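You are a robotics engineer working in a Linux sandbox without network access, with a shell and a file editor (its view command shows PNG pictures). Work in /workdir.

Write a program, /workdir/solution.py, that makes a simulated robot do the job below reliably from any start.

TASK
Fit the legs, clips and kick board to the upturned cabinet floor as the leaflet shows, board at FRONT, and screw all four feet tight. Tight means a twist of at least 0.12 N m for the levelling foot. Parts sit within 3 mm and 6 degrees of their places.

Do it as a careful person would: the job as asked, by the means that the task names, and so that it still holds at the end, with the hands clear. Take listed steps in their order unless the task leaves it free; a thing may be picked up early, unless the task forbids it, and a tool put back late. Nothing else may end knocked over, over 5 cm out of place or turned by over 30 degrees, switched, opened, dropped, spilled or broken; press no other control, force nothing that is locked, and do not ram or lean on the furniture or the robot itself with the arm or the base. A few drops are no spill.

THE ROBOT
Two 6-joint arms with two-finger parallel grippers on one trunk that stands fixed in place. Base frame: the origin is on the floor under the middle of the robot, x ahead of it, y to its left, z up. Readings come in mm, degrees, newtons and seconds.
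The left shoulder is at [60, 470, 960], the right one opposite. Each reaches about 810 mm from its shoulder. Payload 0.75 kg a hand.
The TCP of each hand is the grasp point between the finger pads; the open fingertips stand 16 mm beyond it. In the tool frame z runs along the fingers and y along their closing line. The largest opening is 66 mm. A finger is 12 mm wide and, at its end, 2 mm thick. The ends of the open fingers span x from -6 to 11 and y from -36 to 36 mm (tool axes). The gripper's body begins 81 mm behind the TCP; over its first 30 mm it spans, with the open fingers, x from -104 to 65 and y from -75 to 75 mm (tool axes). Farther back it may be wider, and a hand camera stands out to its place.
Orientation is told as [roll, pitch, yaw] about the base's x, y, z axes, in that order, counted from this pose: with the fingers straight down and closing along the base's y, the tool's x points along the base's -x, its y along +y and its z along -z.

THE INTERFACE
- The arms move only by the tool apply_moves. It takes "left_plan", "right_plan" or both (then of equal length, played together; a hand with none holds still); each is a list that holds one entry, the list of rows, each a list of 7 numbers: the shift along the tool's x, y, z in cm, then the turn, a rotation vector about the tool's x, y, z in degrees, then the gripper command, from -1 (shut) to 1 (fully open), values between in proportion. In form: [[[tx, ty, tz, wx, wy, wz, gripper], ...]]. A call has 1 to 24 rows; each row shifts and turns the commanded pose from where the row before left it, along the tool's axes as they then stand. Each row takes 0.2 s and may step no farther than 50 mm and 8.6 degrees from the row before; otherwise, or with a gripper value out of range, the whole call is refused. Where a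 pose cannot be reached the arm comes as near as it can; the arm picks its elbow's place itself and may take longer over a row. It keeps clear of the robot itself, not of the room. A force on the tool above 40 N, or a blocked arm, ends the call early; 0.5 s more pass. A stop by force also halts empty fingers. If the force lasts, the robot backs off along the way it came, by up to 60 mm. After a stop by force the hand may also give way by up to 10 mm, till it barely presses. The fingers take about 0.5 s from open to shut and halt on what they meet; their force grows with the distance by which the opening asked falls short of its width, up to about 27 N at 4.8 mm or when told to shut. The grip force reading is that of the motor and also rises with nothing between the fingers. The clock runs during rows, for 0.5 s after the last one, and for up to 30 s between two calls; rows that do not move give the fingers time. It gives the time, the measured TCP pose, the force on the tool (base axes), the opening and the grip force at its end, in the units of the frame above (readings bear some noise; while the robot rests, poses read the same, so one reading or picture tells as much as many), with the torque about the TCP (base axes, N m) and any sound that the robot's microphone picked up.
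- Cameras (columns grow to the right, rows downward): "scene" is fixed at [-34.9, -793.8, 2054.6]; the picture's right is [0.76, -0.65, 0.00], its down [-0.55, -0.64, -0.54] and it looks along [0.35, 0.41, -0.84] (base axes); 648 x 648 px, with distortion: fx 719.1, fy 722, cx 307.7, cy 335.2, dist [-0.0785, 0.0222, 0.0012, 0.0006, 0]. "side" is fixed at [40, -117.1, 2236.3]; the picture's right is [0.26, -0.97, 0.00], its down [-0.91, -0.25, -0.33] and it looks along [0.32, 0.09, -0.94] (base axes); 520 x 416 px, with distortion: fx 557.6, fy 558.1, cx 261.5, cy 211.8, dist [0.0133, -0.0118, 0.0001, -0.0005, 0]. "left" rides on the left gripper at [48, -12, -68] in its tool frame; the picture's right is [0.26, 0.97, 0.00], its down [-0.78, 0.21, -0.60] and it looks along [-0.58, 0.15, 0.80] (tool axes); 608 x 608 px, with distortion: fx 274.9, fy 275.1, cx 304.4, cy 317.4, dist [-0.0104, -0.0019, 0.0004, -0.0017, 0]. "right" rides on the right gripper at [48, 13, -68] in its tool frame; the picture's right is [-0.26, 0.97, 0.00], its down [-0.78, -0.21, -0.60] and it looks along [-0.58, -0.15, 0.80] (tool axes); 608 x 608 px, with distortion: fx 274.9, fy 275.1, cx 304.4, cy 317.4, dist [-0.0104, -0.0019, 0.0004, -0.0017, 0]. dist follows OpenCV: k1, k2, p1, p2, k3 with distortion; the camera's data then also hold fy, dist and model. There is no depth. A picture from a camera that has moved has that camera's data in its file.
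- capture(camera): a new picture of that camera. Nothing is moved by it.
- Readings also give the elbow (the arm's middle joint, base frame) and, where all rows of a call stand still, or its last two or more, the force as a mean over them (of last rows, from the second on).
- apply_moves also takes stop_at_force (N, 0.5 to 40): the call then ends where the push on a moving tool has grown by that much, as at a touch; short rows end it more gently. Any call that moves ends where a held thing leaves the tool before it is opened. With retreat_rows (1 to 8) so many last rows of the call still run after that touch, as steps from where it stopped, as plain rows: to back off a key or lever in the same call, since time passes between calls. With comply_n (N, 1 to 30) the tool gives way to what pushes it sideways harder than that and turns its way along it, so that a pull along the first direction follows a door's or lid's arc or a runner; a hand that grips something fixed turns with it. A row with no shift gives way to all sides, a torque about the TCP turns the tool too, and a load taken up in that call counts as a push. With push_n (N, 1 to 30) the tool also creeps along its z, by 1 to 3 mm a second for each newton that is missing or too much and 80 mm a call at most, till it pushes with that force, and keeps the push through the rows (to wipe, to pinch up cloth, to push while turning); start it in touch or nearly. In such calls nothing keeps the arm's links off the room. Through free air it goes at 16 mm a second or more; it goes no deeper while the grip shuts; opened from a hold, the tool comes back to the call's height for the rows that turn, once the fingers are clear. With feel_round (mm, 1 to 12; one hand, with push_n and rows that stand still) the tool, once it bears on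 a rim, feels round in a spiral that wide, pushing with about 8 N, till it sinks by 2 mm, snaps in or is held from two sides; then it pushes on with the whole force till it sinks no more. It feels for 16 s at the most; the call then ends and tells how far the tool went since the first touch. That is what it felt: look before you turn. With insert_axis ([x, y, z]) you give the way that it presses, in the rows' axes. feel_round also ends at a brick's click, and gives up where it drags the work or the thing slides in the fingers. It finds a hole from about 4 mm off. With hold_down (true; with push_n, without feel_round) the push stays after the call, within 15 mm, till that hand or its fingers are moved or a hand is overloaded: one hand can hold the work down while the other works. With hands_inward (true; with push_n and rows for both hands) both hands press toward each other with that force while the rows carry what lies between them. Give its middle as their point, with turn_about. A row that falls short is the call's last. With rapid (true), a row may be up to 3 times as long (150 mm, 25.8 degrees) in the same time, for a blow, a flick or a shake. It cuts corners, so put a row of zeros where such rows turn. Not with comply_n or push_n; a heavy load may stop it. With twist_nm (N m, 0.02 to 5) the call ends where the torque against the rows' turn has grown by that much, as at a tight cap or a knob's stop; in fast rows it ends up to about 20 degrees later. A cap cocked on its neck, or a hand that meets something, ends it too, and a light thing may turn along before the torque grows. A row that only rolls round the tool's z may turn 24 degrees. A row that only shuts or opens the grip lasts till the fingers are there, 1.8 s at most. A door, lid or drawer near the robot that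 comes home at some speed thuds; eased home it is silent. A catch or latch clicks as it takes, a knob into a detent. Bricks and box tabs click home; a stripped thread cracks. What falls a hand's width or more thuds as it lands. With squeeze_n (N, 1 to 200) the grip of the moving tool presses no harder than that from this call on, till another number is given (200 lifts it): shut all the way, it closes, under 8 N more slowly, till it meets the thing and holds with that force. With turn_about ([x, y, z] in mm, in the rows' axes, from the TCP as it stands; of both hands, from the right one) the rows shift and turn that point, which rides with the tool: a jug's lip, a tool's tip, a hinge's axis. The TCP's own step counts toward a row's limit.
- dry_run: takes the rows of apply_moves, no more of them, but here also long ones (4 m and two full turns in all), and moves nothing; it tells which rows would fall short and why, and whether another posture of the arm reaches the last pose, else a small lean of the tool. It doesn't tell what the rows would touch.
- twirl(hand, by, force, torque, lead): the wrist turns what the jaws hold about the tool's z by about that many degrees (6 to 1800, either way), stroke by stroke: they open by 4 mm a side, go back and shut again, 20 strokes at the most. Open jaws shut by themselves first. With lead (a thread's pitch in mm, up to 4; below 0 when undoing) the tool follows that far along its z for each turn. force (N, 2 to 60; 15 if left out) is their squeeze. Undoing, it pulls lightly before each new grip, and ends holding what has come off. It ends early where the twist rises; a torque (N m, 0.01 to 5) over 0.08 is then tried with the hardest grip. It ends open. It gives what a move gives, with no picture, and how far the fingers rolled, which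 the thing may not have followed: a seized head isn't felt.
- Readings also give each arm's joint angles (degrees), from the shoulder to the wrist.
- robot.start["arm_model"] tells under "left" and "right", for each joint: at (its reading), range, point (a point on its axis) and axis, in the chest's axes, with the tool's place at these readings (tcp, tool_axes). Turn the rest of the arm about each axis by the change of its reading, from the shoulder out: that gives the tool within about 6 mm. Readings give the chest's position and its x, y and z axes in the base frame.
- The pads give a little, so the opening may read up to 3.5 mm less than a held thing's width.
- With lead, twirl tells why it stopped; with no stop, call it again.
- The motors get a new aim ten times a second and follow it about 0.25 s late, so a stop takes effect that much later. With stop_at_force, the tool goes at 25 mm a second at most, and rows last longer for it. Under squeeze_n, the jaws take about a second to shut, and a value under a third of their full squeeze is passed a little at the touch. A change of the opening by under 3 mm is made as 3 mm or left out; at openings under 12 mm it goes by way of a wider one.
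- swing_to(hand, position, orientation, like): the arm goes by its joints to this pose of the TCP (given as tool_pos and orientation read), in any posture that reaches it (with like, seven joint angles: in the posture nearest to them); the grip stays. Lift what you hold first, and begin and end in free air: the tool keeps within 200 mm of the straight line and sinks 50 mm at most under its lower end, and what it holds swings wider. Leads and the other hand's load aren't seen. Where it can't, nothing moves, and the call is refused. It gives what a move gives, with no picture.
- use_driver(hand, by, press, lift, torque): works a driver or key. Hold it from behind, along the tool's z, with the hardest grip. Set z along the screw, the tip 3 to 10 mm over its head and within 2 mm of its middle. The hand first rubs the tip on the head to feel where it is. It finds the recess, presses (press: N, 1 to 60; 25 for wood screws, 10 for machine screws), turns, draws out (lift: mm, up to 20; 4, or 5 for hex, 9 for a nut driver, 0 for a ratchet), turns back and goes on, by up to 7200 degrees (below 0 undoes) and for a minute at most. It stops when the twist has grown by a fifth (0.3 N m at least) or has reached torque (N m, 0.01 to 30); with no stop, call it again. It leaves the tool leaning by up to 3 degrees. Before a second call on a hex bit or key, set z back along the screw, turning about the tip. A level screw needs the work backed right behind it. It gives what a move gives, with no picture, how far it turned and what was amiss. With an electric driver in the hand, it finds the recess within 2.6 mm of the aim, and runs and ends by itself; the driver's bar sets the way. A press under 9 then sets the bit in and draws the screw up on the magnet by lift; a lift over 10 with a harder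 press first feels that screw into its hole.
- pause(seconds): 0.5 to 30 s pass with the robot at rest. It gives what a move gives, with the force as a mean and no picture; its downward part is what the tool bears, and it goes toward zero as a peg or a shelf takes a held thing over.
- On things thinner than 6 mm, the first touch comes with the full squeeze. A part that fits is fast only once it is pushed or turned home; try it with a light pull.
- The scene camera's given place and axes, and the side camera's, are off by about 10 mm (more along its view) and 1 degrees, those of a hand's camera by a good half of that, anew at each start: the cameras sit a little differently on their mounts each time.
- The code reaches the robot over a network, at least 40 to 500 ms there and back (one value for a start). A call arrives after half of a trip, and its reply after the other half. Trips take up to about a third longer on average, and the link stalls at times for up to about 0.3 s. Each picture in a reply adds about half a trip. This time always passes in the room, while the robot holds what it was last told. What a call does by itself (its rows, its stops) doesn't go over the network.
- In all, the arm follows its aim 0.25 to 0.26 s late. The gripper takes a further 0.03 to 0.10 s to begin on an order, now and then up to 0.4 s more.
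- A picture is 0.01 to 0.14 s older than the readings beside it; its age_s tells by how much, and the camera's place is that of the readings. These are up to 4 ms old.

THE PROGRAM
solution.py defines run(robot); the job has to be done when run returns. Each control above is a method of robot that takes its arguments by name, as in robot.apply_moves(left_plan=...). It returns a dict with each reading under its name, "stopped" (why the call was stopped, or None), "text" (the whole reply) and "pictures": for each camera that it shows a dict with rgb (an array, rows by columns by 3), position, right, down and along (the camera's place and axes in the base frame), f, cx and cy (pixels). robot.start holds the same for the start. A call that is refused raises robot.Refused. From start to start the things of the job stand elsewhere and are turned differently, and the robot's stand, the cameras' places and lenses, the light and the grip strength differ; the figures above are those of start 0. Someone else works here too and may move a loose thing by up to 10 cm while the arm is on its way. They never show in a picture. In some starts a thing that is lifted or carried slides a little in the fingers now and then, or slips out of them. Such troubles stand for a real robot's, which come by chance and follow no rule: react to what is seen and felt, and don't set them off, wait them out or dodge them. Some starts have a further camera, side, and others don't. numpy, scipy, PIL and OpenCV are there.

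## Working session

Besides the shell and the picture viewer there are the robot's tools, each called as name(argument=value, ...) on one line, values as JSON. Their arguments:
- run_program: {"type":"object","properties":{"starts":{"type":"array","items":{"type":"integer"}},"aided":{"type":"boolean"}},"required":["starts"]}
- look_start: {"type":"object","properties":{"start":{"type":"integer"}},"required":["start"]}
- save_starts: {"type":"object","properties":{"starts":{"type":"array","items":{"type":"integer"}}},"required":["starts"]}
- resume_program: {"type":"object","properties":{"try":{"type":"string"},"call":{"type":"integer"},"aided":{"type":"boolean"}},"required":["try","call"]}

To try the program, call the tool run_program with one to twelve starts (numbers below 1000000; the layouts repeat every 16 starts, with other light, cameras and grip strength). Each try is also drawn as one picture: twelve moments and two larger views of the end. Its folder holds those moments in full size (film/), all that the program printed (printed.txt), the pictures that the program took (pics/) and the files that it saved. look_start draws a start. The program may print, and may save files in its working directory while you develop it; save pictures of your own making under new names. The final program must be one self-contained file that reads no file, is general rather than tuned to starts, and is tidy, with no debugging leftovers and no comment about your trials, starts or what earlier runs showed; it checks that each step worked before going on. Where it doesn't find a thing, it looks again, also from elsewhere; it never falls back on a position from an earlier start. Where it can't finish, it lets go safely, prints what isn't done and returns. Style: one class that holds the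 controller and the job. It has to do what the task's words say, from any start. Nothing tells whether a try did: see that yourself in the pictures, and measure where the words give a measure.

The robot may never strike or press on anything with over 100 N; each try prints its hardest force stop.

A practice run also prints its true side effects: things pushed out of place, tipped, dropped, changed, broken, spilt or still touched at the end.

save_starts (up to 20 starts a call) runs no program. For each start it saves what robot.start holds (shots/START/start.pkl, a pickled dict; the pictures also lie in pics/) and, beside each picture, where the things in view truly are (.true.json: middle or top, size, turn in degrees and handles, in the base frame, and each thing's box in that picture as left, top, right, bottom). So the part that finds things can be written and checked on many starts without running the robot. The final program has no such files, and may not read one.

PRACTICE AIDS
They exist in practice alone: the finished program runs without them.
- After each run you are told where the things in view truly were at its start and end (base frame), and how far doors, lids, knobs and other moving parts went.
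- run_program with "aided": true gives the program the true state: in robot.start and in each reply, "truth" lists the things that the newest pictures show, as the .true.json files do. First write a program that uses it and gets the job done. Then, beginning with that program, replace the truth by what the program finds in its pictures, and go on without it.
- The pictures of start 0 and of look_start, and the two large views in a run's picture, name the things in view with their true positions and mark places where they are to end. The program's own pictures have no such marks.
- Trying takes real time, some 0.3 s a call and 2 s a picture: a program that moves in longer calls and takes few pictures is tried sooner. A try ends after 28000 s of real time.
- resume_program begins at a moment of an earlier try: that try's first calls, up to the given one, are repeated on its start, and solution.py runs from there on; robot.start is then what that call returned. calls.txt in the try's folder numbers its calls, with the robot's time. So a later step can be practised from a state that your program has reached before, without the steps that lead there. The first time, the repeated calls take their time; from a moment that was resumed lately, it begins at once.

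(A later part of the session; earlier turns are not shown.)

```bash
cd /workdir; ls; cat final.sh; wc -l src/*; diff -r src src_bak_026
```

```text
__pycache__
an1.py
an2.py
ba2.pkl
build.sh
calib.pkl
cams007.pkl
dev
ed.py
final.sh
fits.py
geo.pkl
mont.py
mv.py
offs.sh
par.sh
pics
resume.txt
runs
seg.sh
shots
solution.py
solution_026.py
src
src_bak1
src_bak_015
src_bak_018
src_bak_020
src_bak_023
src_bak_024
src_bak_025
src_bak_026
start0
sum.sh
summ.py
tr.py
v
why.sh
#!/bin/bash
# final.sh -> the final program, without the development calls
cd /workdir; cat src/*.py | grep -vE '^\s*(log|checkpoint)\(' > solution.py; python3 -m py_compile solution.py && wc -l solution.py
awk 'length>120 {print FNR": "length}' solution.py; grep -nE '(^|[^.a-z_])(log|checkpoint|open|pickle|truth)\b' solution.py
   163 src/10_geometry.py
   281 src/20_shapes.py
   224 src/30_pictures.py
    95 src/32_seeds.py
    23 src/35_routes.py
   213 src/40_state.py
   175 src/50_motion.py
   284 src/60_seeing.py
   175 src/70_planning.py
   440 src/80_handling.py
  2073 total
diff -r src/20_shapes.py src_bak_026/20_shapes.py
253c253
<                     catches=[(38, 4), (10, 0)], wiggle=0.6, push=4, slack=6, limits=(3.4, 1.4, 2.5, 4),
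---
>                     catches=[(38, 4), (10, 0)], wiggle=0.6, push=4, slack=6, limits=(3.4, 2.1, 2.5, 4),
```

```bash
cd /workdir; ./final.sh; cat src/10_geometry.py src/20_shapes.py
```

```text
2052 solution.py
353:    """Points that far outside the three-cornered window in the pad of each open finger."""
636:    """The hand camera's true pose on the tool, from the open fingers in its views.
1078:        """Moves along joint positions and rests at the last; the fingers open first."""
"""Fits legs, clips, kick board and levelling feet to an upturned cabinet floor.

The hand cameras match outlines of the parts to their pictures. One Kalman filter holds the
poses of all parts together with the errors of both arms, so every move is aimed by what was
last seen. Lengths are in mm and angles in degrees; a pose is a 4 x 4 matrix.
"""
import re
from contextlib import suppress
from functools import partial
from types import SimpleNamespace as Record

import cv2
import numpy as np
from scipy.spatial.transform import Rotation


# ---------------------------------------------------------------- poses

def pose(position=(0, 0, 0), axes=None):
    T = np.eye(4)
    T[:3, 3] = position
    if axes is not None:
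        T[:3, :3] = axes
    return T


def inv(T):
    return pose(-T[:3, :3].T @ T[:3, 3], T[:3, :3].T)


def apply(T, points):
    return np.asarray(points, float) @ T[:3, :3].T + T[:3, 3]


def twist(v):
    """The pose for a shift and a rotation vector."""
    return pose(v[:3], Rotation.from_rotvec(v[3:], degrees=True).as_matrix())


def untwist(T):
    return np.r_[T[:3, 3], Rotation.from_matrix(T[:3, :3]).as_rotvec(degrees=True)]


def adjoint(T):
    """Carries a small twist from the frame with pose T over to the frame that T is given in."""
    R = T[:3, :3]
    return np.block([[R, np.radians(np.cross(T[:3, 3], R.T).T)], [0 * R, R]])


def unit(v):
    return v / (np.linalg.norm(v, axis=-1, keepdims=True) + 1e-12)


def rot_y(angle):
    c, s = np.cos(np.radians(angle)), np.sin(np.radians(angle))
    return np.array([[c, 0, s], [0, 1, 0], [-s, 0, c]])


def rot_z(angle):
    c, s = np.cos(np.radians(angle)), np.sin(np.radians(angle))
    return np.array([[c, -s, 0], [s, c, 0], [0, 0, 1]])


def upright(position, yaw=0.0):
    return pose(position, rot_z(yaw))


def raised(T, height):
    return pose((0, 0, height)) @ T


def yaw_of(T):
    return np.degrees(np.arctan2(T[1, 0] - T[0, 1], T[0, 0] + T[1, 1]))


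def stands(T):
    return T[2, 2] > 0.85


def on_end(T):
    return abs(T[2, 2]) > 0.85


def wrapped(angle, period=360.0):
    return (angle + period / 2) % period - period / 2


def between(A, B, share):
    step = untwist(inv(A) @ B)
    return A @ twist(step * share)


def facing(position, target):
    """A pose whose z points at the target."""
    z = unit(target - position)
    x = unit(np.cross((0.01, 1, 0), z))
    return pose(position, np.c_[x, np.cross(z, x), z])


FINGERS_DOWN = np.diag([-1.0, 1.0, -1.0])


def hand_pose(position, heading, tilt):
    """Fingers that point down, tilted forward toward the heading, and close on a level line."""
    return pose(position, rot_z(heading) @ rot_y(-tilt) @ FINGERS_DOWN)


# ---------------------------------------------------------------- arm kinematics
# Joints: base, shoulder, elbow, forearm roll, wrist pitch, wrist roll.

UPPER_ARM, ELBOW_OFFSET, FOREARM, HAND = 305.85, 11.227, 300.0, 199.7
REACH = 602.0

# The range that is used of each joint, and over how many degrees the cost of nearing its ends falls off.
JOINT_LOW = np.array([-120, -60, 30, -125, 6, -168])
JOINT_HIGH = np.array([120, 68, 165, 125, 120, 168])
JOINT_EASE = np.array([5, 2.5, 10, 5, 5, 5])

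# The joints are soft: degrees by which they sag and stick (in part for each metre of lever on
# which the hand's weight acts), and the N m that a degree of lead gives.
SAG = np.array([0, -2.9, -0.7, 0, -2.0, 0])
FRICTION = np.array([0.1, 0.35, 0.25, 0.14, 0.14, 0.14])
FRICTION_BY_LOAD = np.array([0, 1.85, 0, 0, 0, 0])
STIFFNESS = np.array([2.7, 2.7, 2.7, 1.0, 1.0, 1.0])


def links(shoulder, q):
    """The tool's pose, and a point and the axis of each joint."""
    upper = rot_z(q[0]) @ rot_y(q[1])
    fore = upper @ rot_y(q[2])
    rolled = fore @ rot_z(q[3])
    tool = rolled @ rot_y(q[4]) @ rot_z(q[5])
    elbow = shoulder + UPPER_ARM * (upper @ rot_y(ELBOW_OFFSET))[:, 2]
    wrist = elbow + FOREARM * fore[:, 2]
    points = np.array([shoulder, shoulder, elbow, wrist, wrist, wrist])
    axes = np.array([(0, 0, 1), upper[:, 1], upper[:, 1], fore[:, 2], rolled[:, 1], tool[:, 2]])
    return pose(wrist + HAND * tool[:, 2], tool), points, axes


def forward(shoulder, q):
    return links(shoulder, q)[0]


def inverse(shoulder, T, limit=605.0):
    """Joint angles for tool poses; beyond the limit the wrist is drawn toward the shoulder."""
    x, y, z = (T[..., :3, 3] - HAND * T[..., :3, 2] - shoulder).T
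    span = np.clip(np.sqrt(x * x + y * y + z * z), 50, limit)
    bend = np.arccos((span ** 2 - UPPER_ARM ** 2 - FOREARM ** 2) / (2 * UPPER_ARM * FOREARM))
    lean = (np.arctan2(np.hypot(x, y), z)
            - np.arctan2(FOREARM * np.sin(bend), UPPER_ARM + FOREARM * np.cos(bend)))
    base, offset = np.arctan2(y, x), np.radians(ELBOW_OFFSET)
    M = Rotation.from_euler('zy', -np.transpose([base, lean + bend])).as_matrix() @ T[..., :3, :3]
    return np.degrees([base, lean - offset, bend + offset, np.arctan2(M[..., 1, 2], M[..., 0, 2]),
                       np.arccos(M[..., 2, 2].clip(-1, 1)), np.arctan2(M[..., 2, 1], -M[..., 2, 0])]).T


def levers(shoulder, q, behind=0.0):
    """Torque on each joint (N m) of 1 N that pulls down at a point behind the TCP."""
    T, points, axes = links(shoulder, q)
    at = T[:3, 3] - behind * T[:3, 2]
    return (np.cross(at - points, (0, 0, -1)) * axes).sum(1) / 1000


# ---------------------------------------------------------------- shapes of the parts

# Each material has a colour for its sides and one for its top, which catches more light.
COLOURS = dict(black=((35, 35, 37), (45, 45, 47)), rim=((35, 35, 37), (85, 85, 87)),
               panel=((90, 70, 42), (175, 140, 95)), table=((130, 155, 130), (130, 155, 130)),
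               oak=((130, 88, 48), (130, 88, 48)), grey=((60, 62, 62), (125, 125, 130)),
               red=((90, 30, 25), (185, 70, 65)), steel=((70, 68, 62), (210, 210, 215)),
               blue=((50, 90, 170), (50, 90, 170)), other=((140, 140, 130), (140, 140, 130)),
               hollow=((20, 20, 20), (20, 20, 20)), vague=((1, 1, 1), (1, 1, 1)))
MATERIALS = list(COLOURS)
VAGUE = MATERIALS.index('vague')
GLARE = dict(black=(0, 0, 0.42), rim=(0, 0, 0.42), red=(0, 0, 0.42), oak=(0.3, 0.2, 0.12))
FACES = np.log(np.reshape(list(COLOURS.values()), (-1, 3)))


def contrast(a, b):
    """Weights of red, green and blue that answer to a step from face a to face b."""
    step = FACES[b] - FACES[a]
    light, hue = step.mean(), step - step.mean()
    weights = np.zeros(3)
    if abs(light) > 0.55:
        weights += np.sign(light) / 5
    if np.linalg.norm(hue) > 0.12 and a // 2 != b // 2:
        weights += unit(hue) * (1.0 if weights.any() else 1.5)
    return weights


CONTRAST = np.array([[contrast(a, b) for b in range(len(FACES))] for a in range(len(FACES))])


def box(material, x0, x1, y0, y1, z0, z1):
    return Record(form='box', material=MATERIALS.index(material), lit=z1,
                  low=np.array([x0, y0, z0], float), high=np.array([x1, y1, z1], float))


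def cylinder(material, x, y, radius, z0, z1, bore=0.0, shaded=False):
    return Record(form='cylinder', material=MATERIALS.index(material), lit=z1 + shaded,
                  centre=np.array([x, y], float), radius=radius, z0=z0, z1=z1, bore=bore)


def decal(material, corners, z):
    return Record(form='decal', material=MATERIALS.index(material),
                  corners=np.array(corners, float), z=z, lit=z)


# The panel's x points away from FRONT and its y to the left; z counts from the table.
TABLE_Z = 750.0
PANEL_TOP, SOCKET_FLOOR, SOCKET_TOP, CLIP_SEAT = 18.0, 22.0, 38.0, 42.0
SOCKETS = {('front', 'left'): (-58.0, 105.0), ('front', 'right'): (-58.0, -105.0),
           ('rear', 'left'): (88.0, 105.0), ('rear', 'right'): (88.0, -105.0)}
FOOT_HEIGHT, BOARD_HEIGHT, REST_HEIGHT = 36.0, 92.0, 8.0
FOOT_START, FOOT_END, PITCH = 92.0, 82.5, 3.0
EYE, PIN = 36.0, 17.75

SHAPES = {
    'table': [box('table', -2000, 2000, -2000, 2000, -40, 0)],
    'panel': [box('panel', -130, 130, -145, 145, 0, PANEL_TOP),
              decal('blue', [(-100, 0), (-78.3, -19.7), (-78.3, 19.7)], PANEL_TOP + 0.1)]
    + [solid for x, y in SOCKETS.values() for solid in (
        cylinder('black', x, y, 30.8, PANEL_TOP, 21.6),
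        box('rim', x - 18, x + 18, y - 18, y + 18, 21.6, SOCKET_TOP),
        decal('vague', np.add((x, y), [(-14, -14), (14, -14), (14, 14), (-14, 14)]), SOCKET_TOP + 0.1))],
    'leg': [box('black', -11.8, 11.8, -11.8, 11.8, 0.6, 16), cylinder('black', 0, 0, 21.9, 16, 20),
            cylinder('black', 0, 0, 15.85, 20, 59.7), cylinder('black', 0, 0, 12.75, 59.7, 85.6)],
    'clip': [cylinder('red', 0, 0, 20.2, 0, 14, 16.8), cylinder('red', -EYE, 0, 7.6, 0, 14, 3.8),
             box('red', -29.5, -18, -6, 6, 0, 14)],
    'foot': [cylinder('grey', 0, 0, 18.7, 0, 28), cylinder('grey', 0, 0, 25.85, 28, 34.5, shaded=True),
             cylinder('grey', 0, 0, 24.1, 34.5, FOOT_HEIGHT), cylinder('hollow', 0, 0, 13.7, -0.05, 0)],
    'board': [box('oak', -7.75, 7.75, -145, 145, 0, BOARD_HEIGHT)]
    + [solid for y in (-105, 105) for solid in (
        box('steel', 7.75, 9.25, y - 11.3, y + 11.3, 45.6, 64.2),
        box('steel', 7.75, 21.45, y - 8, y + 8, 38.7, 46.4),
        cylinder('steel', PIN, y, 2.7, 28.3, 38.7))],
    'rest': [box('panel', -32, 32, -75, 75, 0, REST_HEIGHT)]
    + [box('panel', x - 4.15, x + 4.15, y - 13, y + 13, REST_HEIGHT, 25.4)
       for x in (-13.55, 13.55) for y in (-58, 58)],
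    'leaflet': [box('other', 0, 100, -165, 270, 0, 300)],
}
LEAFLET = pose((147, 0, 0), rot_y(20))


def hit(solid, origin, rays):
    """How far along each ray it meets the solid."""
    with np.errstate(divide='ignore', invalid='ignore'):
        if solid.form == 'decal':
            t = (solid.z - origin[2]) / rays[:, 2]
            p = origin[:2] + t[:, None] * rays[:, :2]
            inside = t > 0
            for a, b in zip(solid.corners, np.roll(solid.corners, -1, 0)):
                inside &= (b[0] - a[0]) * (p[:, 1] - a[1]) > (b[1] - a[1]) * (p[:, 0] - a[0])
            return np.where(inside, t, np.inf)
        if solid.form == 'box':
            a, b = (solid.low - origin) / rays, (solid.high - origin) / rays
            enter, leave = np.minimum(a, b).max(1), np.maximum(a, b).min(1)
        else:
            offset = origin[:2] - solid.centre
            square, middle = (rays[:, :2] ** 2).sum(1), -rays[:, :2] @ offset

            def crossings(radius):
                half = np.sqrt(middle ** 2 - square * (offset @ offset - radius ** 2))
                return (middle - half) / square, (middle + half) / square

            a, b = (solid.z0 - origin[2]) / rays[:, 2], (solid.z1 - origin[2]) / rays[:, 2]
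            near, far = crossings(solid.radius)
            enter, leave = np.maximum(near, np.minimum(a, b)), np.minimum(far, np.maximum(a, b))
            if solid.bore:
                near, far = crossings(solid.bore)
                enter = np.where((near < enter) & (enter < far), far, enter)
        return np.where((enter < leave) & (enter > 0), enter, np.inf)


def edges(solid, eye):
    """Points along the solid's edges and outline, about evenly as the eye sees them, with their directions."""
    lines, points, directions = [], [], []
    if solid.form == 'box':
        for k in range(3):
            for first in (solid.low, solid.high):
                for second in (solid.low, solid.high):
                    a = solid.low.copy()
                    a[(k + 1) % 3], a[(k + 2) % 3] = first[(k + 1) % 3], second[(k + 2) % 3]
                    lines.append((a, a + np.eye(3)[k] * (solid.high - solid.low)))
    elif solid.form == 'decal':
        corners = np.c_[solid.corners, np.full(len(solid.corners), solid.z)]
        lines = list(zip(corners, np.roll(corners, -1, 0)))
    else:
        to_eye = eye[:2] - solid.centre
        bearing = np.arctan2(to_eye[1], to_eye[0])
        for radius in filter(None, (solid.radius, solid.bore)):
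            a = bearing + np.linspace(0, 2 * np.pi, int(10 + 2 * radius), endpoint=False)
            for z in (solid.z0, solid.z1):
                points.append(np.c_[solid.centre + radius * np.c_[np.cos(a), np.sin(a)], z + 0 * a])
                directions.append(np.c_[-np.sin(a), np.cos(a), 0 * a])
        half = np.arccos(min(1.0, solid.radius / (np.linalg.norm(to_eye) + 1e-9)))
        for a in (bearing + half, bearing - half):
            x, y = solid.centre + solid.radius * np.array([np.cos(a), np.sin(a)])
            lines.append((np.array([x, y, solid.z0]), np.array([x, y, solid.z1])))
    for a, b in lines:
        length = np.linalg.norm(b - a)
        n, way = int(np.clip(length / 2, 1, 24 + length / 7)), (b - a) / length
        nearest = (eye - a) @ way
        aside = np.linalg.norm(a + nearest * way - eye) + 40
        angles = np.linspace(*np.arctan2((-nearest, length - nearest), aside), 2 * n + 1)[1::2]
        points.append(a + way * (nearest + aside * np.tan(angles))[:, None])
        directions.append(np.tile(way, (n, 1)))
    return np.vstack(points), np.vstack(directions)


def distance(solid, points):
    """Signed distance of points from a box or a cylinder."""
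    if solid.form == 'box':
        out = np.maximum(solid.low - points, points - solid.high)
    else:
        out = np.c_[np.linalg.norm(points[:, :2] - solid.centre, axis=1) - solid.radius,
                    np.maximum(solid.z0 - points[:, 2], points[:, 2] - solid.z1)]
    return np.linalg.norm(np.maximum(out, 0), axis=1) + np.minimum(out.max(1), 0)


HULLS = {kind: np.vstack([edges(s, np.array([999.0, 0, 0]))[0][::5] for s in shape])
         for kind, shape in SHAPES.items()}
BOUNDS = {kind: box('other', *np.c_[hull.min(0), hull.max(0)].ravel()) for kind, hull in HULLS.items()}


def gaps(kind, T, points, far=40.0):
    """How far points are from a thing at pose T; farther ones count as that far."""
    local, out = apply(inv(T), points), np.full(len(points), far)
    near = ((local > BOUNDS[kind].low - far) & (local < BOUNDS[kind].high + far)).all(1)
    if near.any():
        out[near] = np.min([distance(s, local[near]) for s in SHAPES[kind] if s.form != 'decal'], 0)
    return np.minimum(out, far)


# A finger seen from its tip: the corners there, and how its far inner edge and its near outer
# edge run back toward the palm (for the finger at +y, less half the opening).
TIP_FAR, TIP_NEAR = np.array([-0.5, 0, 16]), np.array([9.2, 2.1, 16])
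EDGE_FAR, EDGE_NEAR = np.array([-0.359, 0.098, -1]), np.array([0.203, 0.426, -1])
FULL_OPENING = 66.0


def finger_edges(opening):
    """Points on the outline of both fingers, their directions and the way into the finger."""
    runs = ((TIP_FAR, EDGE_FAR, 45, 30, (3, 1, -2)), (TIP_NEAR, EDGE_NEAR, 28, 30, (-3, 0, -1)),
            (TIP_FAR, np.array([1.0, 0, 0]), 8.2, 8, (0, 0.3, -3)))
    rows = [np.array([start + (0, opening / 2, 0) + t * way, unit(way), inward]) * (1, side, 1)
            for side in (1, -1) for start, way, length, n, inward in runs
            for t in np.linspace(1.5, length, n)]
    return np.transpose(rows, (1, 0, 2))


def window_edges(outward):
    """Points that far outside the three-cornered window in the pad of each open finger."""
    return np.array([(3 + t * slope + outward * np.sign(slope), side * (34.8 + EDGE_FAR[1] * t), -2.5 - t)
                     for side in (1, -1) for slope, depths in ((-0.352, (6, 9, 12, 16, 20)), (0.207, (6, 9, 12)))
                     for t in depths])


def block(xs, ys, zs):
    return np.array(np.meshgrid(xs, ys, zs), float).reshape(3, -1).T


# The rest of the hand: the fingers' rail, a housing on one side, the camera on the other, the wrist.
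BODY = np.vstack([block((-31, 0, 33), np.linspace(-76, 76, 11), (-73, -98)),
                  block((-104, -80, -56), (-25, 0, 25), (-95, -135)),
                  block((42, 56, 70), (-26, -9, 9, 26), (-62, -78, -95)),
                  block((-36, 0, 36), (-36, -12, 12, 36), (-115, -140, -165, -190, -215, -240))])


def hand_points(opening):
    """Points on the hand's surface, but for the very tips of the fingers, in the tool's frame."""
    z = np.array([10, 3, -6, -16, -26, -36, -46, -56, -68])
    far, near, thick = (np.interp(-z, (-16, 46, 56, 68), values) for values in (
        (-1, -27, -26, -23), (10, 31, 29, 23), (3, 31, 31, 31)))
    return np.vstack([BODY] + [np.c_[x, side * (opening / 2 + y), z] for side in (1, -1)
                               for x in (far, (far + near) / 2, near) for y in (0 * z, thick / 2, thick)])


def hold(height, pad, tilts, cost=0.0, least=0):
    """Ways to bring a point of the pads to a part's axis, and the least tilt of the hand at which its
    camera sees the end of the part that is to go in."""
    return [Record(pose=hand_pose((0, 0, height), 0, tilt) @ pose((-pad[0], 0, -pad[1])), cost=cost,
                   blind=tilt < least) for tilt in tilts]


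def grips(turns, holds):
    """Tool poses on a part, by their turn about its axis and their hold."""
    return Record(poses=np.array([[upright((0, 0, 0), turn) @ way.pose for way in holds] for turn in turns]),
                  cost=np.array([way.cost for way in holds]), blind=np.array([way.blind for way in holds]))


def resting(tilt, radius, height, middle):
    """The pose of a round part that lies tilted on a rim, with its middle over the origin."""
    axes = rot_y(tilt)
    return pose((-axes[0, 2] * middle, 0, -axes[2] @ (radius, 0, height)), axes)


ALL_ROUND = range(0, 360, 10)
LEG_HOLDS = hold(47, (3, 0), range(20, 66, 5), least=35) + hold(76, (4, 6), range(20, 66, 5), 4, 45)
FOOT_HOLDS = hold(31, (3.5, 5), range(0, 66, 5)) + hold(32, (4.5, 11), range(0, 66, 5), 1.5)

# Of each part: its weight (N), the least and greatest width that the grip reads, the opening with
# which the fingers go round it, the tilt of the hand that suits it, how high above its grip the hand
# looks at it, the turn after which it looks the same, the turns in which it may be set aside, the
# heights above its seat at which it may catch on the way in (each with a lead toward FRONT), the turn
# by which it is wiggled there, the push that seats it, how far above the seat it may be let go, how
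# far it may seem to sit off (along x, y and z, in angle), and its grips.
PARTS = {
    'leg': Record(weight=0.4, widths=(18, 34), opening=50, tilt=40, hover=70, period=90, yaws=(0, 30, 60),
                  catches=[(16, 0)], wiggle=7, push=5, slack=9, limits=(3, 3, 3, 6),
                  grips=grips(ALL_ROUND, LEG_HOLDS)),
    'clip': Record(weight=0.1, widths=(35, 43), opening=58, tilt=15, hover=40, period=360, yaws=range(-60, 61, 30),
                   catches=[(66, 0), (40, 0)], wiggle=0, push=3, slack=12, limits=(2.8, 2.8, 2.5, 4.5),
                   grips=grips(np.r_[-50:51:10, 130:231:10], hold(10, (4.5, 10), range(0, 46, 5)))),
    'board': Record(weight=2.0, widths=(12, 19), opening=44, tilt=10, hover=50, period=360, yaws=range(-105, 16, 15),
                    catches=[(38, 4), (10, 0)], wiggle=0.6, push=4, slack=6, limits=(3.4, 1.4, 2.5, 4),
                    grips=grips((90, 270), hold(78, (3, 0), range(-10, 41, 5), least=-10))),
    'foot': Record(weight=0.4, widths=(33, 54), opening=66, tilt=20, hover=40, period=10, yaws=(0,),
                   catches=[(16, 0)], wiggle=0, push=1, slack=10, limits=(4, 4, 6, 9),
                   grips=grips(ALL_ROUND, FOOT_HOLDS)),
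}

# The poses in which a part that fell may lie (on its side first), and its grips then.
FALLEN = {
    'leg': Record(poses=[resting(98.5, 21.9, 20, 43)], grips=grips(ALL_ROUND, LEG_HOLDS + hold(
        45, (4, 8), np.outer((1, -1), (45, 50, 55, 60, 80, 100, 120)).ravel(), least=35))),
    'foot': Record(poses=[resting(75.7, 25.85, 28, 18), resting(180, 0, FOOT_HEIGHT, 18)], grips=grips(
        ALL_ROUND, FOOT_HOLDS + hold(31, (3.5, 5), (-55, -50, -45, -40, -35, 75, -75))
        + hold(9, (4.5, 9), np.outer((1, -1), (110, 120, 125, 130, 135, 180)).ravel()))),
}


def seat(kind, socket):
    """A part's pose on the panel when it has been put in its place."""
    if kind == 'board':
        return pose((SOCKETS['front', 'left'][0] - EYE - PIN, 0, PANEL_TOP))
    return pose((*SOCKETS[socket], dict(leg=SOCKET_FLOOR, clip=CLIP_SEAT, foot=FOOT_START)[kind]))


CORNERS = [('rear', 'left'), ('rear', 'right'), ('front', 'left'), ('front', 'right')]
ORDER = ([('leg', corner) for corner in CORNERS] + [('clip', corner) for corner in CORNERS[:1:-1]]
         + [('board', ('front',))] + [('foot', corner) for corner in CORNERS])
```

```bash
cd /workdir; cat src/35_routes.py src/40_state.py src/50_motion.py
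```

```text
# ---------------------------------------------------------------- routes

DETOUR = 5.0


def crowding(room):
    return ((9 / room.clip(0.5)) ** 2 - (9 / 40) ** 2).sum(0)


def cheapest_route(costs):
    """From the cost of each hold at each place (start, goal, others): the least cost of up to
    four carries, the hold of the first one, and the places at which the thing is set down."""
    to_go, routes, options = costs[1], [[]] * costs.shape[1], []
    for _ in range(4):
        hold = np.argmin(costs[0] + to_go)
        options.append((costs[0, hold] + to_go[hold], hold, routes[hold]))
        onward = np.argmin(costs + to_go, 1)
        total = costs + (costs + to_go).min(1)[:, None] + DETOUR
        total[:2] = np.inf
        to_go, routes = total.min(0), [[k] + routes[onward[k]] for k in np.argmin(total, 0)]
    return min(options, key=lambda option: option[0])


# ---------------------------------------------------------------- the controller and the job

class Setback(Exception):
    """A step that didn't work out."""


# Spread of an arm's errors: shift of its base, offsets of its joints, their flex under gravity,
# a fixed twist of the tool, and a twist that changes from place to place.
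LOCAL_SPREAD = np.array([1.0, 1.0, 1.0, 0.25, 0.25, 0.25])
ARM_SPREAD = np.r_[3, 3, 3, 1, 1.2, 1.5, 2, 2, 2, 0.7, 0.7, 1.5, 2, 2, 2, 1, 1, 1, LOCAL_SPREAD]

# How far one picture is trusted: the weight of an edge point, the least error that it leaves in
# a thing's pose, the fewest points that count and the least share of them that must fit.
EDGE_WEIGHT = 1.0
SHAPE_SPREAD = np.array([0.15, 0.15, 0.25, 0.15, 0.15, 0.15])
FEW_POINTS, POOR_FIT, GOOD_FIT = 20, 0.35, 0.68

# How many things of each kind there are, in the order in which they are looked for.
COUNTS = dict(panel=1, board=1, leg=4, foot=4, clip=2)

# By how much a thing may have moved, along level axes: unnoticed between two looks, when pushed,
# when it came to lean on something and when it sank in the fingers.
AT_REST, PUSHED = (0.1, 0.1, 0, 0, 0, 0.05), (7, 7, 0, 0, 0, 4)
LEANING, SUNK = (6, 6, 5, 12, 12, 8), (0.1, 0.1, 7, 0.3, 0.3, 0.1)

# The same along the tool's axes: unnoticed in the fingers, and when it slid there.
HELD, SLID = (0.1, 0.02, 0.1, 0.05, 0.2, 0.05), (4, 0.2, 4, 0.5, 8, 0.5)

# How closely each part keeps to its place once it is in.
SEATED = dict(leg=(0.3, 0.3, 0.1, 0.3, 0.3, 1), clip=(0.6, 0.6, 0.1, 0.3, 0.3, 20),
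              board=(3, 5, 0.1, 0.5, 0.1, 3), foot=(0.5, 0.5, 3, 0.5, 0.5, 1000))

# By how much a clip or the board may have moved while other parts were put in.
DISTURBED = dict(clip=(0.5, 0.5, 0.3, 0.5, 0.5, 5), board=(1.5, 1.5, 0.5, 0.3, 0.5, 0.5))

# Poses from which the left hand, and mirrored the right one, views the table: place, heading, tilt.
SURVEY = [((400, 170, 1020), -30, -5), ((470, 330, 990), -15, 5), ((520, 220, 970), -10, 25),
          ((420, 80, 980), 0, 20)]
SEARCH = SURVEY + [((x, y, 990), -10, 0) for y in (100, 230, 360, 490) for x in (380, 490, 570) if x - y < 450]

# Where a part is tried when it doesn't go in as seen: shifts (mm) and turns (degrees).
RETRIES = [(0, 0, 0), (0, 0, 0), (0, 0, 1), (0, 0, -1), (1, 0, 0), (-1, 0, 0), (0, 1, 0), (0, -1, 0)]

# The squeezes (N) that run a foot down and that tighten it, at which the pads slip before the
# panel turns, and the twist (N m) that tells that it is tight.
RUNNING, TIGHTENING, TIGHT = 8, 11, 0.2

# How many setbacks a step may have.
PATIENCE = 8


class Fitter:
    def __init__(self, robot):
        self.robot, self.reading = robot, robot.start
        self.covariance = np.zeros((0, 0))
        self.things, self.disproved, self.bare = [], [], np.zeros(GRID.shape[:2], np.uint8)
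        self.lost_at = self.sought_at = MIDDLE
        self.surveyed = False
        self.arms = [self.new_arm(side) for side in ('left', 'right')]
        self.steps = [Record(kind=kind, name=' '.join(socket + (kind,)), place=seat(kind, socket), thing=None,
                             done=False, failures=0, tried=[]) for kind, socket in ORDER]

    # ------------------------------------------------------------ what is known

    def new_slots(self, spread):
        start = len(self.covariance)
        self.covariance = np.pad(self.covariance, (0, len(spread)))
        self.covariance[start:, start:] = np.diag(np.square(spread))
        return slice(start, start + len(spread))

    def new_arm(self, side):
        start = self.robot.start
        shoulder = np.add(start['chest position'], start['arm_model'][side]['point'][1])
        mount = inv(self.read_pose(side)) @ read_picture(start['pictures'][side]).told
        return Record(kind='arm', side=side, shoulder=shoulder, slots=self.new_slots(ARM_SPREAD),
                      errors=np.zeros(len(ARM_SPREAD)), q=inverse(shoulder, self.read_pose(side)),
                      told_mount=mount, mount=mount, command=None, opening=FULL_OPENING, held=None,
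                      trim=np.zeros(6), outward=np.sign(shoulder[1]), parked=False)

    def new_thing(self, kind, T, spread, parent=None):
        """A thing at pose T on its parent: the room (None), the panel or an arm."""
        thing = Record(kind=kind, slots=self.new_slots(spread), parent=parent, local=T, fitted=False,
                       share=0.0, points=0, trust=0.0, doubt=0, votes=np.zeros(len(SPINS.get(kind, ()))))
        self.things.append(thing)
        return thing

    def forget(self, thing):
        self.lost_at = self.pose_of(thing)[:2, 3]
        self.things = [other for other in self.things if other is not thing]

    def snapshot(self):
        return (self.covariance.copy(), list(self.things),
                [(body, dict(vars(body))) for body in self.arms + self.things])

    def restore(self, snapshot):
        self.covariance, self.things = snapshot[0].copy(), list(snapshot[1])
        for body, fields in snapshot[2]:
            vars(body).update(fields)

    def knows(self, thing):
        return any(thing is other for other in self.things)

    def all_of(self, kind):
        return [thing for thing in self.things if thing.kind == kind]

    @property
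    def panel(self):
        return self.all_of('panel')[0]

    def read_pose(self, side):
        axes = Rotation.from_euler('xyz', self.reading[side + '_orientation'], degrees=True)
        return pose(self.reading[side + '_tool_pos'], axes.as_matrix() @ FINGERS_DOWN)

    def true_tool(self, arm, q, errors=None):
        e = arm.errors if errors is None else errors
        q = q + e[3:9]
        q[[1, 2, 4]] += e[9:12] * levers(arm.shoulder, q, 120)[[1, 2, 4]] / (0.5, 0.3, 0.08)
        return forward(arm.shoulder + e[:3], q) @ twist(e[12:18] + e[18:])

    def joints_for(self, arm, T):
        """The joint readings at which the tool truly has this pose."""
        q = inverse(arm.shoulder, T, REACH)
        for _ in range(3):
            q = inverse(arm.shoulder, T @ inv(self.true_tool(arm, q)) @ forward(arm.shoulder, q), REACH)
        return q

    def pose_of(self, body):
        if body.kind == 'arm':
            return self.true_tool(body, body.q)
        return body.local if body.parent is None else self.pose_of(body.parent) @ body.local

    def errors_of(self, body):
        """The twist of a body in its own frame for each unit of the filter's state."""
        E = np.zeros((6, len(self.covariance)))
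        if body.kind == 'arm':
            back = inv(self.pose_of(body))
            E[:, body.slots] = np.transpose([
                untwist(back @ self.true_tool(body, body.q, body.errors + step)) / 0.01
                for step in 0.01 * np.eye(len(body.errors))])
        else:
            E[:, body.slots] = np.eye(6)
            if body.parent is not None:
                E += adjoint(inv(body.local)) @ self.errors_of(body.parent)
        return E

    def errors_between(self, thing, other):
        """The same for a thing as it is seen from another body, or from the room."""
        if other is None:
            return self.errors_of(thing)
        return (self.errors_of(thing)
                - adjoint(inv(self.pose_of(thing)) @ self.pose_of(other)) @ self.errors_of(other))

    def nudge(self, change):
        for arm in self.arms:
            arm.errors = arm.errors + change[arm.slots]
        for thing in self.things:
            thing.local = thing.local @ twist(change[thing.slots])

    def loosen(self, thing, spread, axes=None):
        """The thing may have moved by about this much, along level axes or the given ones."""
        T = self.pose_of(thing)
        turn = adjoint(inv(T) @ (upright(T[:3, 3], yaw_of(T)) if axes is None else axes))
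        self.covariance[thing.slots, thing.slots] += turn @ np.diag(np.square(spread)) @ turn.T

    def sag(self, thing, depth):
        """Takes the thing to have sunk in the fingers by about this much."""
        thing.local = inv(self.pose_of(thing.parent)) @ raised(self.pose_of(thing), -depth)
        self.loosen(thing, SUNK)
        self.loosen(thing, np.multiply(SLID, depth / 80), self.pose_of(thing.parent))

    def reparent(self, thing, parent):
        change = np.eye(len(self.covariance))
        change[thing.slots] = self.errors_between(thing, parent)
        T = self.pose_of(thing)
        thing.parent, thing.local = parent, T if parent is None else inv(self.pose_of(parent)) @ T
        self.covariance = change @ self.covariance @ change.T

    def turn(self, thing, angle):
        """Takes the thing to be turned about its own axis by about this angle."""
        change, turn = np.eye(len(self.covariance)), upright((0, 0, 0), angle)
        change[thing.slots, thing.slots] = adjoint(inv(turn))
        thing.local, self.covariance = thing.local @ turn, change @ self.covariance @ change.T
        thing.votes = np.roll(thing.votes, -round(angle / SPINS[thing.kind][1]))
        if thing.kind != 'board':
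            self.loosen(thing, (0.3, 0.3, 0, 0, 0, 4), self.pose_of(thing))

    def constrain(self, thing, misses, spread):
        """Takes in that these functions of the thing's pose on its parent are about zero."""
        now = np.array(misses(thing.local))
        H = np.zeros((len(now), len(self.covariance)))
        H[:, thing.slots] = np.transpose([(misses(thing.local @ twist(step)) - now) / 0.01
                                          for step in 0.01 * np.eye(6)])
        P = self.covariance
        gain = P @ H.T @ np.linalg.inv(H @ P @ H.T + np.diag(np.square(spread)))
        self.covariance = P - gain @ H @ P
        self.nudge(-gain @ now)

    def lay(self, thing, T, spread=0.1):
        """Takes in that the thing rests at the height and tilt of this pose on its parent."""
        tilt = 0.002 if stands(T) else 0.03
        self.constrain(thing, lambda U: U[2] - T[2], (tilt, tilt, tilt, spread if stands(T) else 1.0))

    def moved_to(self, arm, read):
        """Takes in a new reading; the farther the arm went, the less of its local error stays."""
        step = untwist(inv(forward(arm.shoulder, arm.q)) @ read)
        kept = np.exp(-np.linalg.norm(step[:3]) / 150 - np.linalg.norm(step[3:]) / 30 - 0.01)
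        local = slice(arm.slots.stop - 6, arm.slots.stop)
        arm.q = inverse(arm.shoulder, read)
        arm.errors[-6:] *= kept
        self.covariance[local] *= kept
        self.covariance[:, local] *= kept
        self.covariance[local, local] += (1 - kept ** 2) * np.diag(LOCAL_SPREAD ** 2)

    # ------------------------------------------------------------ moving

    def note(self, arm, reply):
        self.reading = reply
        self.moved_to(arm, self.read_pose(arm.side))

    def width(self, arm):
        return self.reading[arm.side + '_width']

    def slack(self, arm, q, sense=0, push=0):
        """By how much the joints' aims must lead them: against sag, friction and a push down."""
        lever = levers(arm.shoulder, q, 120)
        lead = SAG * lever + (FRICTION + FRICTION_BY_LOAD * np.abs(lever)) * sense
        weight = PARTS[arm.held.kind].weight if arm.held else 0
        return lead + (push - weight) * levers(arm.shoulder, q) / STIFFNESS

    def command_for(self, arm, aim):
        T = forward(arm.shoulder, aim)
        return pose(T[:3, 3] + arm.trim[:3], twist(arm.trim)[:3, :3] @ T[:3, :3])

    def take_over(self, arm, push=0):
        """Makes the commanded pose known by commanding the pose that the arm has."""
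        T = self.command_for(arm, arm.q + self.slack(arm, arm.q, push=push))
        angles = Rotation.from_matrix(T[:3, :3] @ FINGERS_DOWN).as_euler('xyz', degrees=True)
        arm.command = T
        try:
            self.note(arm, self.robot.swing_to(hand=arm.side, position=T[:3, 3].tolist(),
                                               orientation=angles.tolist()))
        except self.robot.Refused:
            arm.command = self.read_pose(arm.side)

    def send(self, arm, steps, halts=0, **options):
        """Commands pairs of joint aims (None: as before) and finger opening; tells why, if the robot
        broke off. A stretched arm goes slowly, and goes on if its own friction reads as a force."""
        rows, owners, arm.parked = [], [], False
        for owner, (aim, opening) in enumerate(steps):
            start, goal = arm.command, arm.command if aim is None else self.command_for(arm, aim)
            step, pace = untwist(inv(start) @ goal), 49 if aim is None else np.interp(aim[2], (38, 62), (12, 49))
            count = int(max(np.linalg.norm(step[:3]) / pace, np.linalg.norm(step[3:]) / 8.5)) + 1
            for k in range(1, count + 1):
                T = between(start, goal, k / count)
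                row = untwist(inv(arm.command) @ T) / (10, 10, 10, 1, 1, 1)
                rows.append(row.tolist() + [float(2 * opening / FULL_OPENING - 1)])
                owners.append(owner)
                arm.command, arm.opening = T, opening
        for k in range(0, len(rows), 24):
            self.note(arm, self.robot.apply_moves(**{arm.side + '_plan': [rows[k:k + 24]]}, **options))
            stopped = self.reading['stopped'] or ''
            why = stopped or next((key for key in self.reading if 'out of reach' in key), '')
            if why:
                self.take_over(arm, 4 if 'torque grew' in stopped else 0)
            self.check_grip(arm)
            row = re.search(r'row (\d+)', stopped)
            if row and halts < 20 and ('left the tool' in stopped or 'force' in stopped and arm.q[2] < 58):
                return self.send(arm, steps[owners[max(k + int(row[1]) - 2, 0)]:], halts + 1, **options)
            if stopped and 'torque grew' not in stopped:
                raise Setback(stopped.split(';')[0])
            if why:
                return why
        return ''

    def check_grip(self, arm):
        thing = arm.held
        if thing and self.width(arm) < PARTS[thing.kind].widths[0]:
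            arm.held, thing.doubt = None, 1
            self.forget(thing)
            raise Setback(f'a {thing.kind} slipped out of the fingers')

    def aims(self, arm, path, push=0):
        """Aims that lead the joints along a path, and the way that each joint went last."""
        aims, start, sense = [], arm.q, np.zeros(6)
        for q in path:
            going = np.abs(q - start) > 0.04
            sense, start = np.where(going, np.sign(q - start), sense), np.where(going, q, start)
            aims.append(q + self.slack(arm, q, sense, push))
        return aims, sense

    def follow(self, arm, path, opening=None, push=0, **options):
        """Moves along joint positions and rests at the last; the fingers open first."""
        opening = arm.opening if opening is None else opening
        aims = [arm.q + self.slack(arm, arm.q)] * 3 * (opening > arm.opening) + self.aims(arm, path, push)[0]
        aims += [None, path[-1] + self.slack(arm, path[-1])]
        return self.send(arm, [(aim, opening) for aim in aims], **options)

    def line(self, arm, start, goal, step=30):
        """Joint positions along a straight move of the tool."""
        move = untwist(inv(start) @ goal)
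        count = int(max(np.linalg.norm(move[:3]) / step, np.linalg.norm(move[3:]) / 6)) + 1
        return [self.joints_for(arm, between(start, goal, k / count)) for k in range(1, count + 1)]

    def arc(self, arm, start, goal):
        """Joint positions along a move in which all joints turn evenly."""
        poses = [forward(arm.shoulder, q) for q in np.linspace(start, goal, 9)]
        steps = np.array([untwist(inv(A) @ B) for A, B in zip(poses, poses[1:])])
        longest = 8 * np.linalg.norm(steps.reshape(-1, 2, 3), axis=2).max(0)
        count = int(max(*longest / (40, 7), np.abs(goal - start).max() / 12)) + 1
        return list(np.linspace(start, goal, count + 1)[1:])

    def relax(self, arm):
        """Takes the push off whatever the hand touches."""
        self.send(arm, [(arm.q + self.slack(arm, arm.q), arm.opening), (None, arm.opening)])

    def set_fingers(self, arm, opening, rows=3, **options):
        self.send(arm, [(None, opening)] * rows, **options)

    def check_reach(self, arm, T):
        if np.linalg.norm(self.true_tool(arm, self.joints_for(arm, T))[:3, 3] - T[:3, 3]) > 3:
            raise Setback('the hand cannot reach the place')

    def shift(self, arm, T, step=30, **options):
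        return self.follow(arm, self.line(arm, self.pose_of(arm), T, step), **options)

    def miss(self, arm, T):
        """How far the tool is from a pose: sideways, upward and in angle."""
        now = self.pose_of(arm)
        return (np.linalg.norm(now[:2, 3] - T[:2, 3]), now[2, 3] - T[2, 3],
                np.linalg.norm(untwist(inv(now) @ T)[3:]))

    def dip(self, arm, start, T):
        """Joint positions that come down to a pose in the same way each time."""
        outward = unit((T[:3, 3] - arm.shoulder) * (1, 1, 0))
        above = pose(2.5 * np.cross((0, 0, 1), outward) + (0, 0, 7)) @ T
        there = self.line(arm, start, above, 10)
        return there + there[-1:] + self.line(arm, above, T, 4)

    def trim(self, arm, T):
        """Shifts the arm's commands by half of what the tool still lacks to a pose."""
        now = self.pose_of(arm)
        lack = np.r_[T[:3, 3] - now[:3, 3], untwist(T @ inv(now))[3:]]
        limit = np.array([6, 6, 6, 1.5, 1.5, 1.5])
        arm.trim = np.clip(arm.trim + 0.5 * np.clip(lack, -limit / 2, limit / 2), -limit, limit)

    def settle(self, arm, T, sideways=0.8, upward=2.0, angle=1.0):
        """Brings the soft joints truly to a pose: the same dip misses it alike each time."""
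        self.check_reach(arm, T)
        for k, ease in enumerate((1, 1, 1, 1, 1.5, 2, 2.5, 3, 3.5)):
            if k > 1:
                self.trim(arm, T)
            if k:
                self.follow(arm, self.dip(arm, self.pose_of(arm), T))
            log('   settle', np.array(self.miss(arm, T)), arm.trim)
            if (np.abs(self.miss(arm, T)) < np.multiply((sideways, upward, angle), ease)).all():
                return
        raise Setback('the hand is held up')

    def guide(self, arm, T):
        """Brings the tool nearer to a pose without lifting it."""
        for _ in range(4):
            self.shift(arm, T, 4)
            if self.miss(arm, T)[0] < 1:
                return
            self.trim(arm, T)

    def sink(self, arm, T):
        """Goes down to a pose in stages, so that anything in the way is met gently."""
        height = self.miss(arm, T)[1]
        for left in np.linspace(height, 0, int(abs(height) / 24) + 2)[1:]:
            self.shift(arm, raised(T, left), 10)
            if self.miss(arm, T)[1] > left + 6:
                self.shift(arm, raised(T, left), 10)
            if self.miss(arm, T)[1] > left + 6:
                raise Setback('something is in the way of the hand')

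    def rise(self, arm, height):
        self.shift(arm, raised(self.pose_of(arm), height), 10)

    def press(self, arm, T, force):
        """Sinks to a pose and pushes there with about this force; gives the height that is left."""
        path = self.line(arm, self.pose_of(arm), T, 4)
        aims, sense = self.aims(arm, path)
        pushes = np.linspace(0, force, int(force / 3) + 2)[1:].tolist() + [force] * 2
        aims += [path[-1] + self.slack(arm, path[-1], sense, push) for push in pushes]
        self.send(arm, [(aim, arm.opening) for aim in aims])
        log('   pressed', np.array(self.miss(arm, T)), self.reading[arm.side + '_force'])
        return self.miss(arm, T)[1]
```

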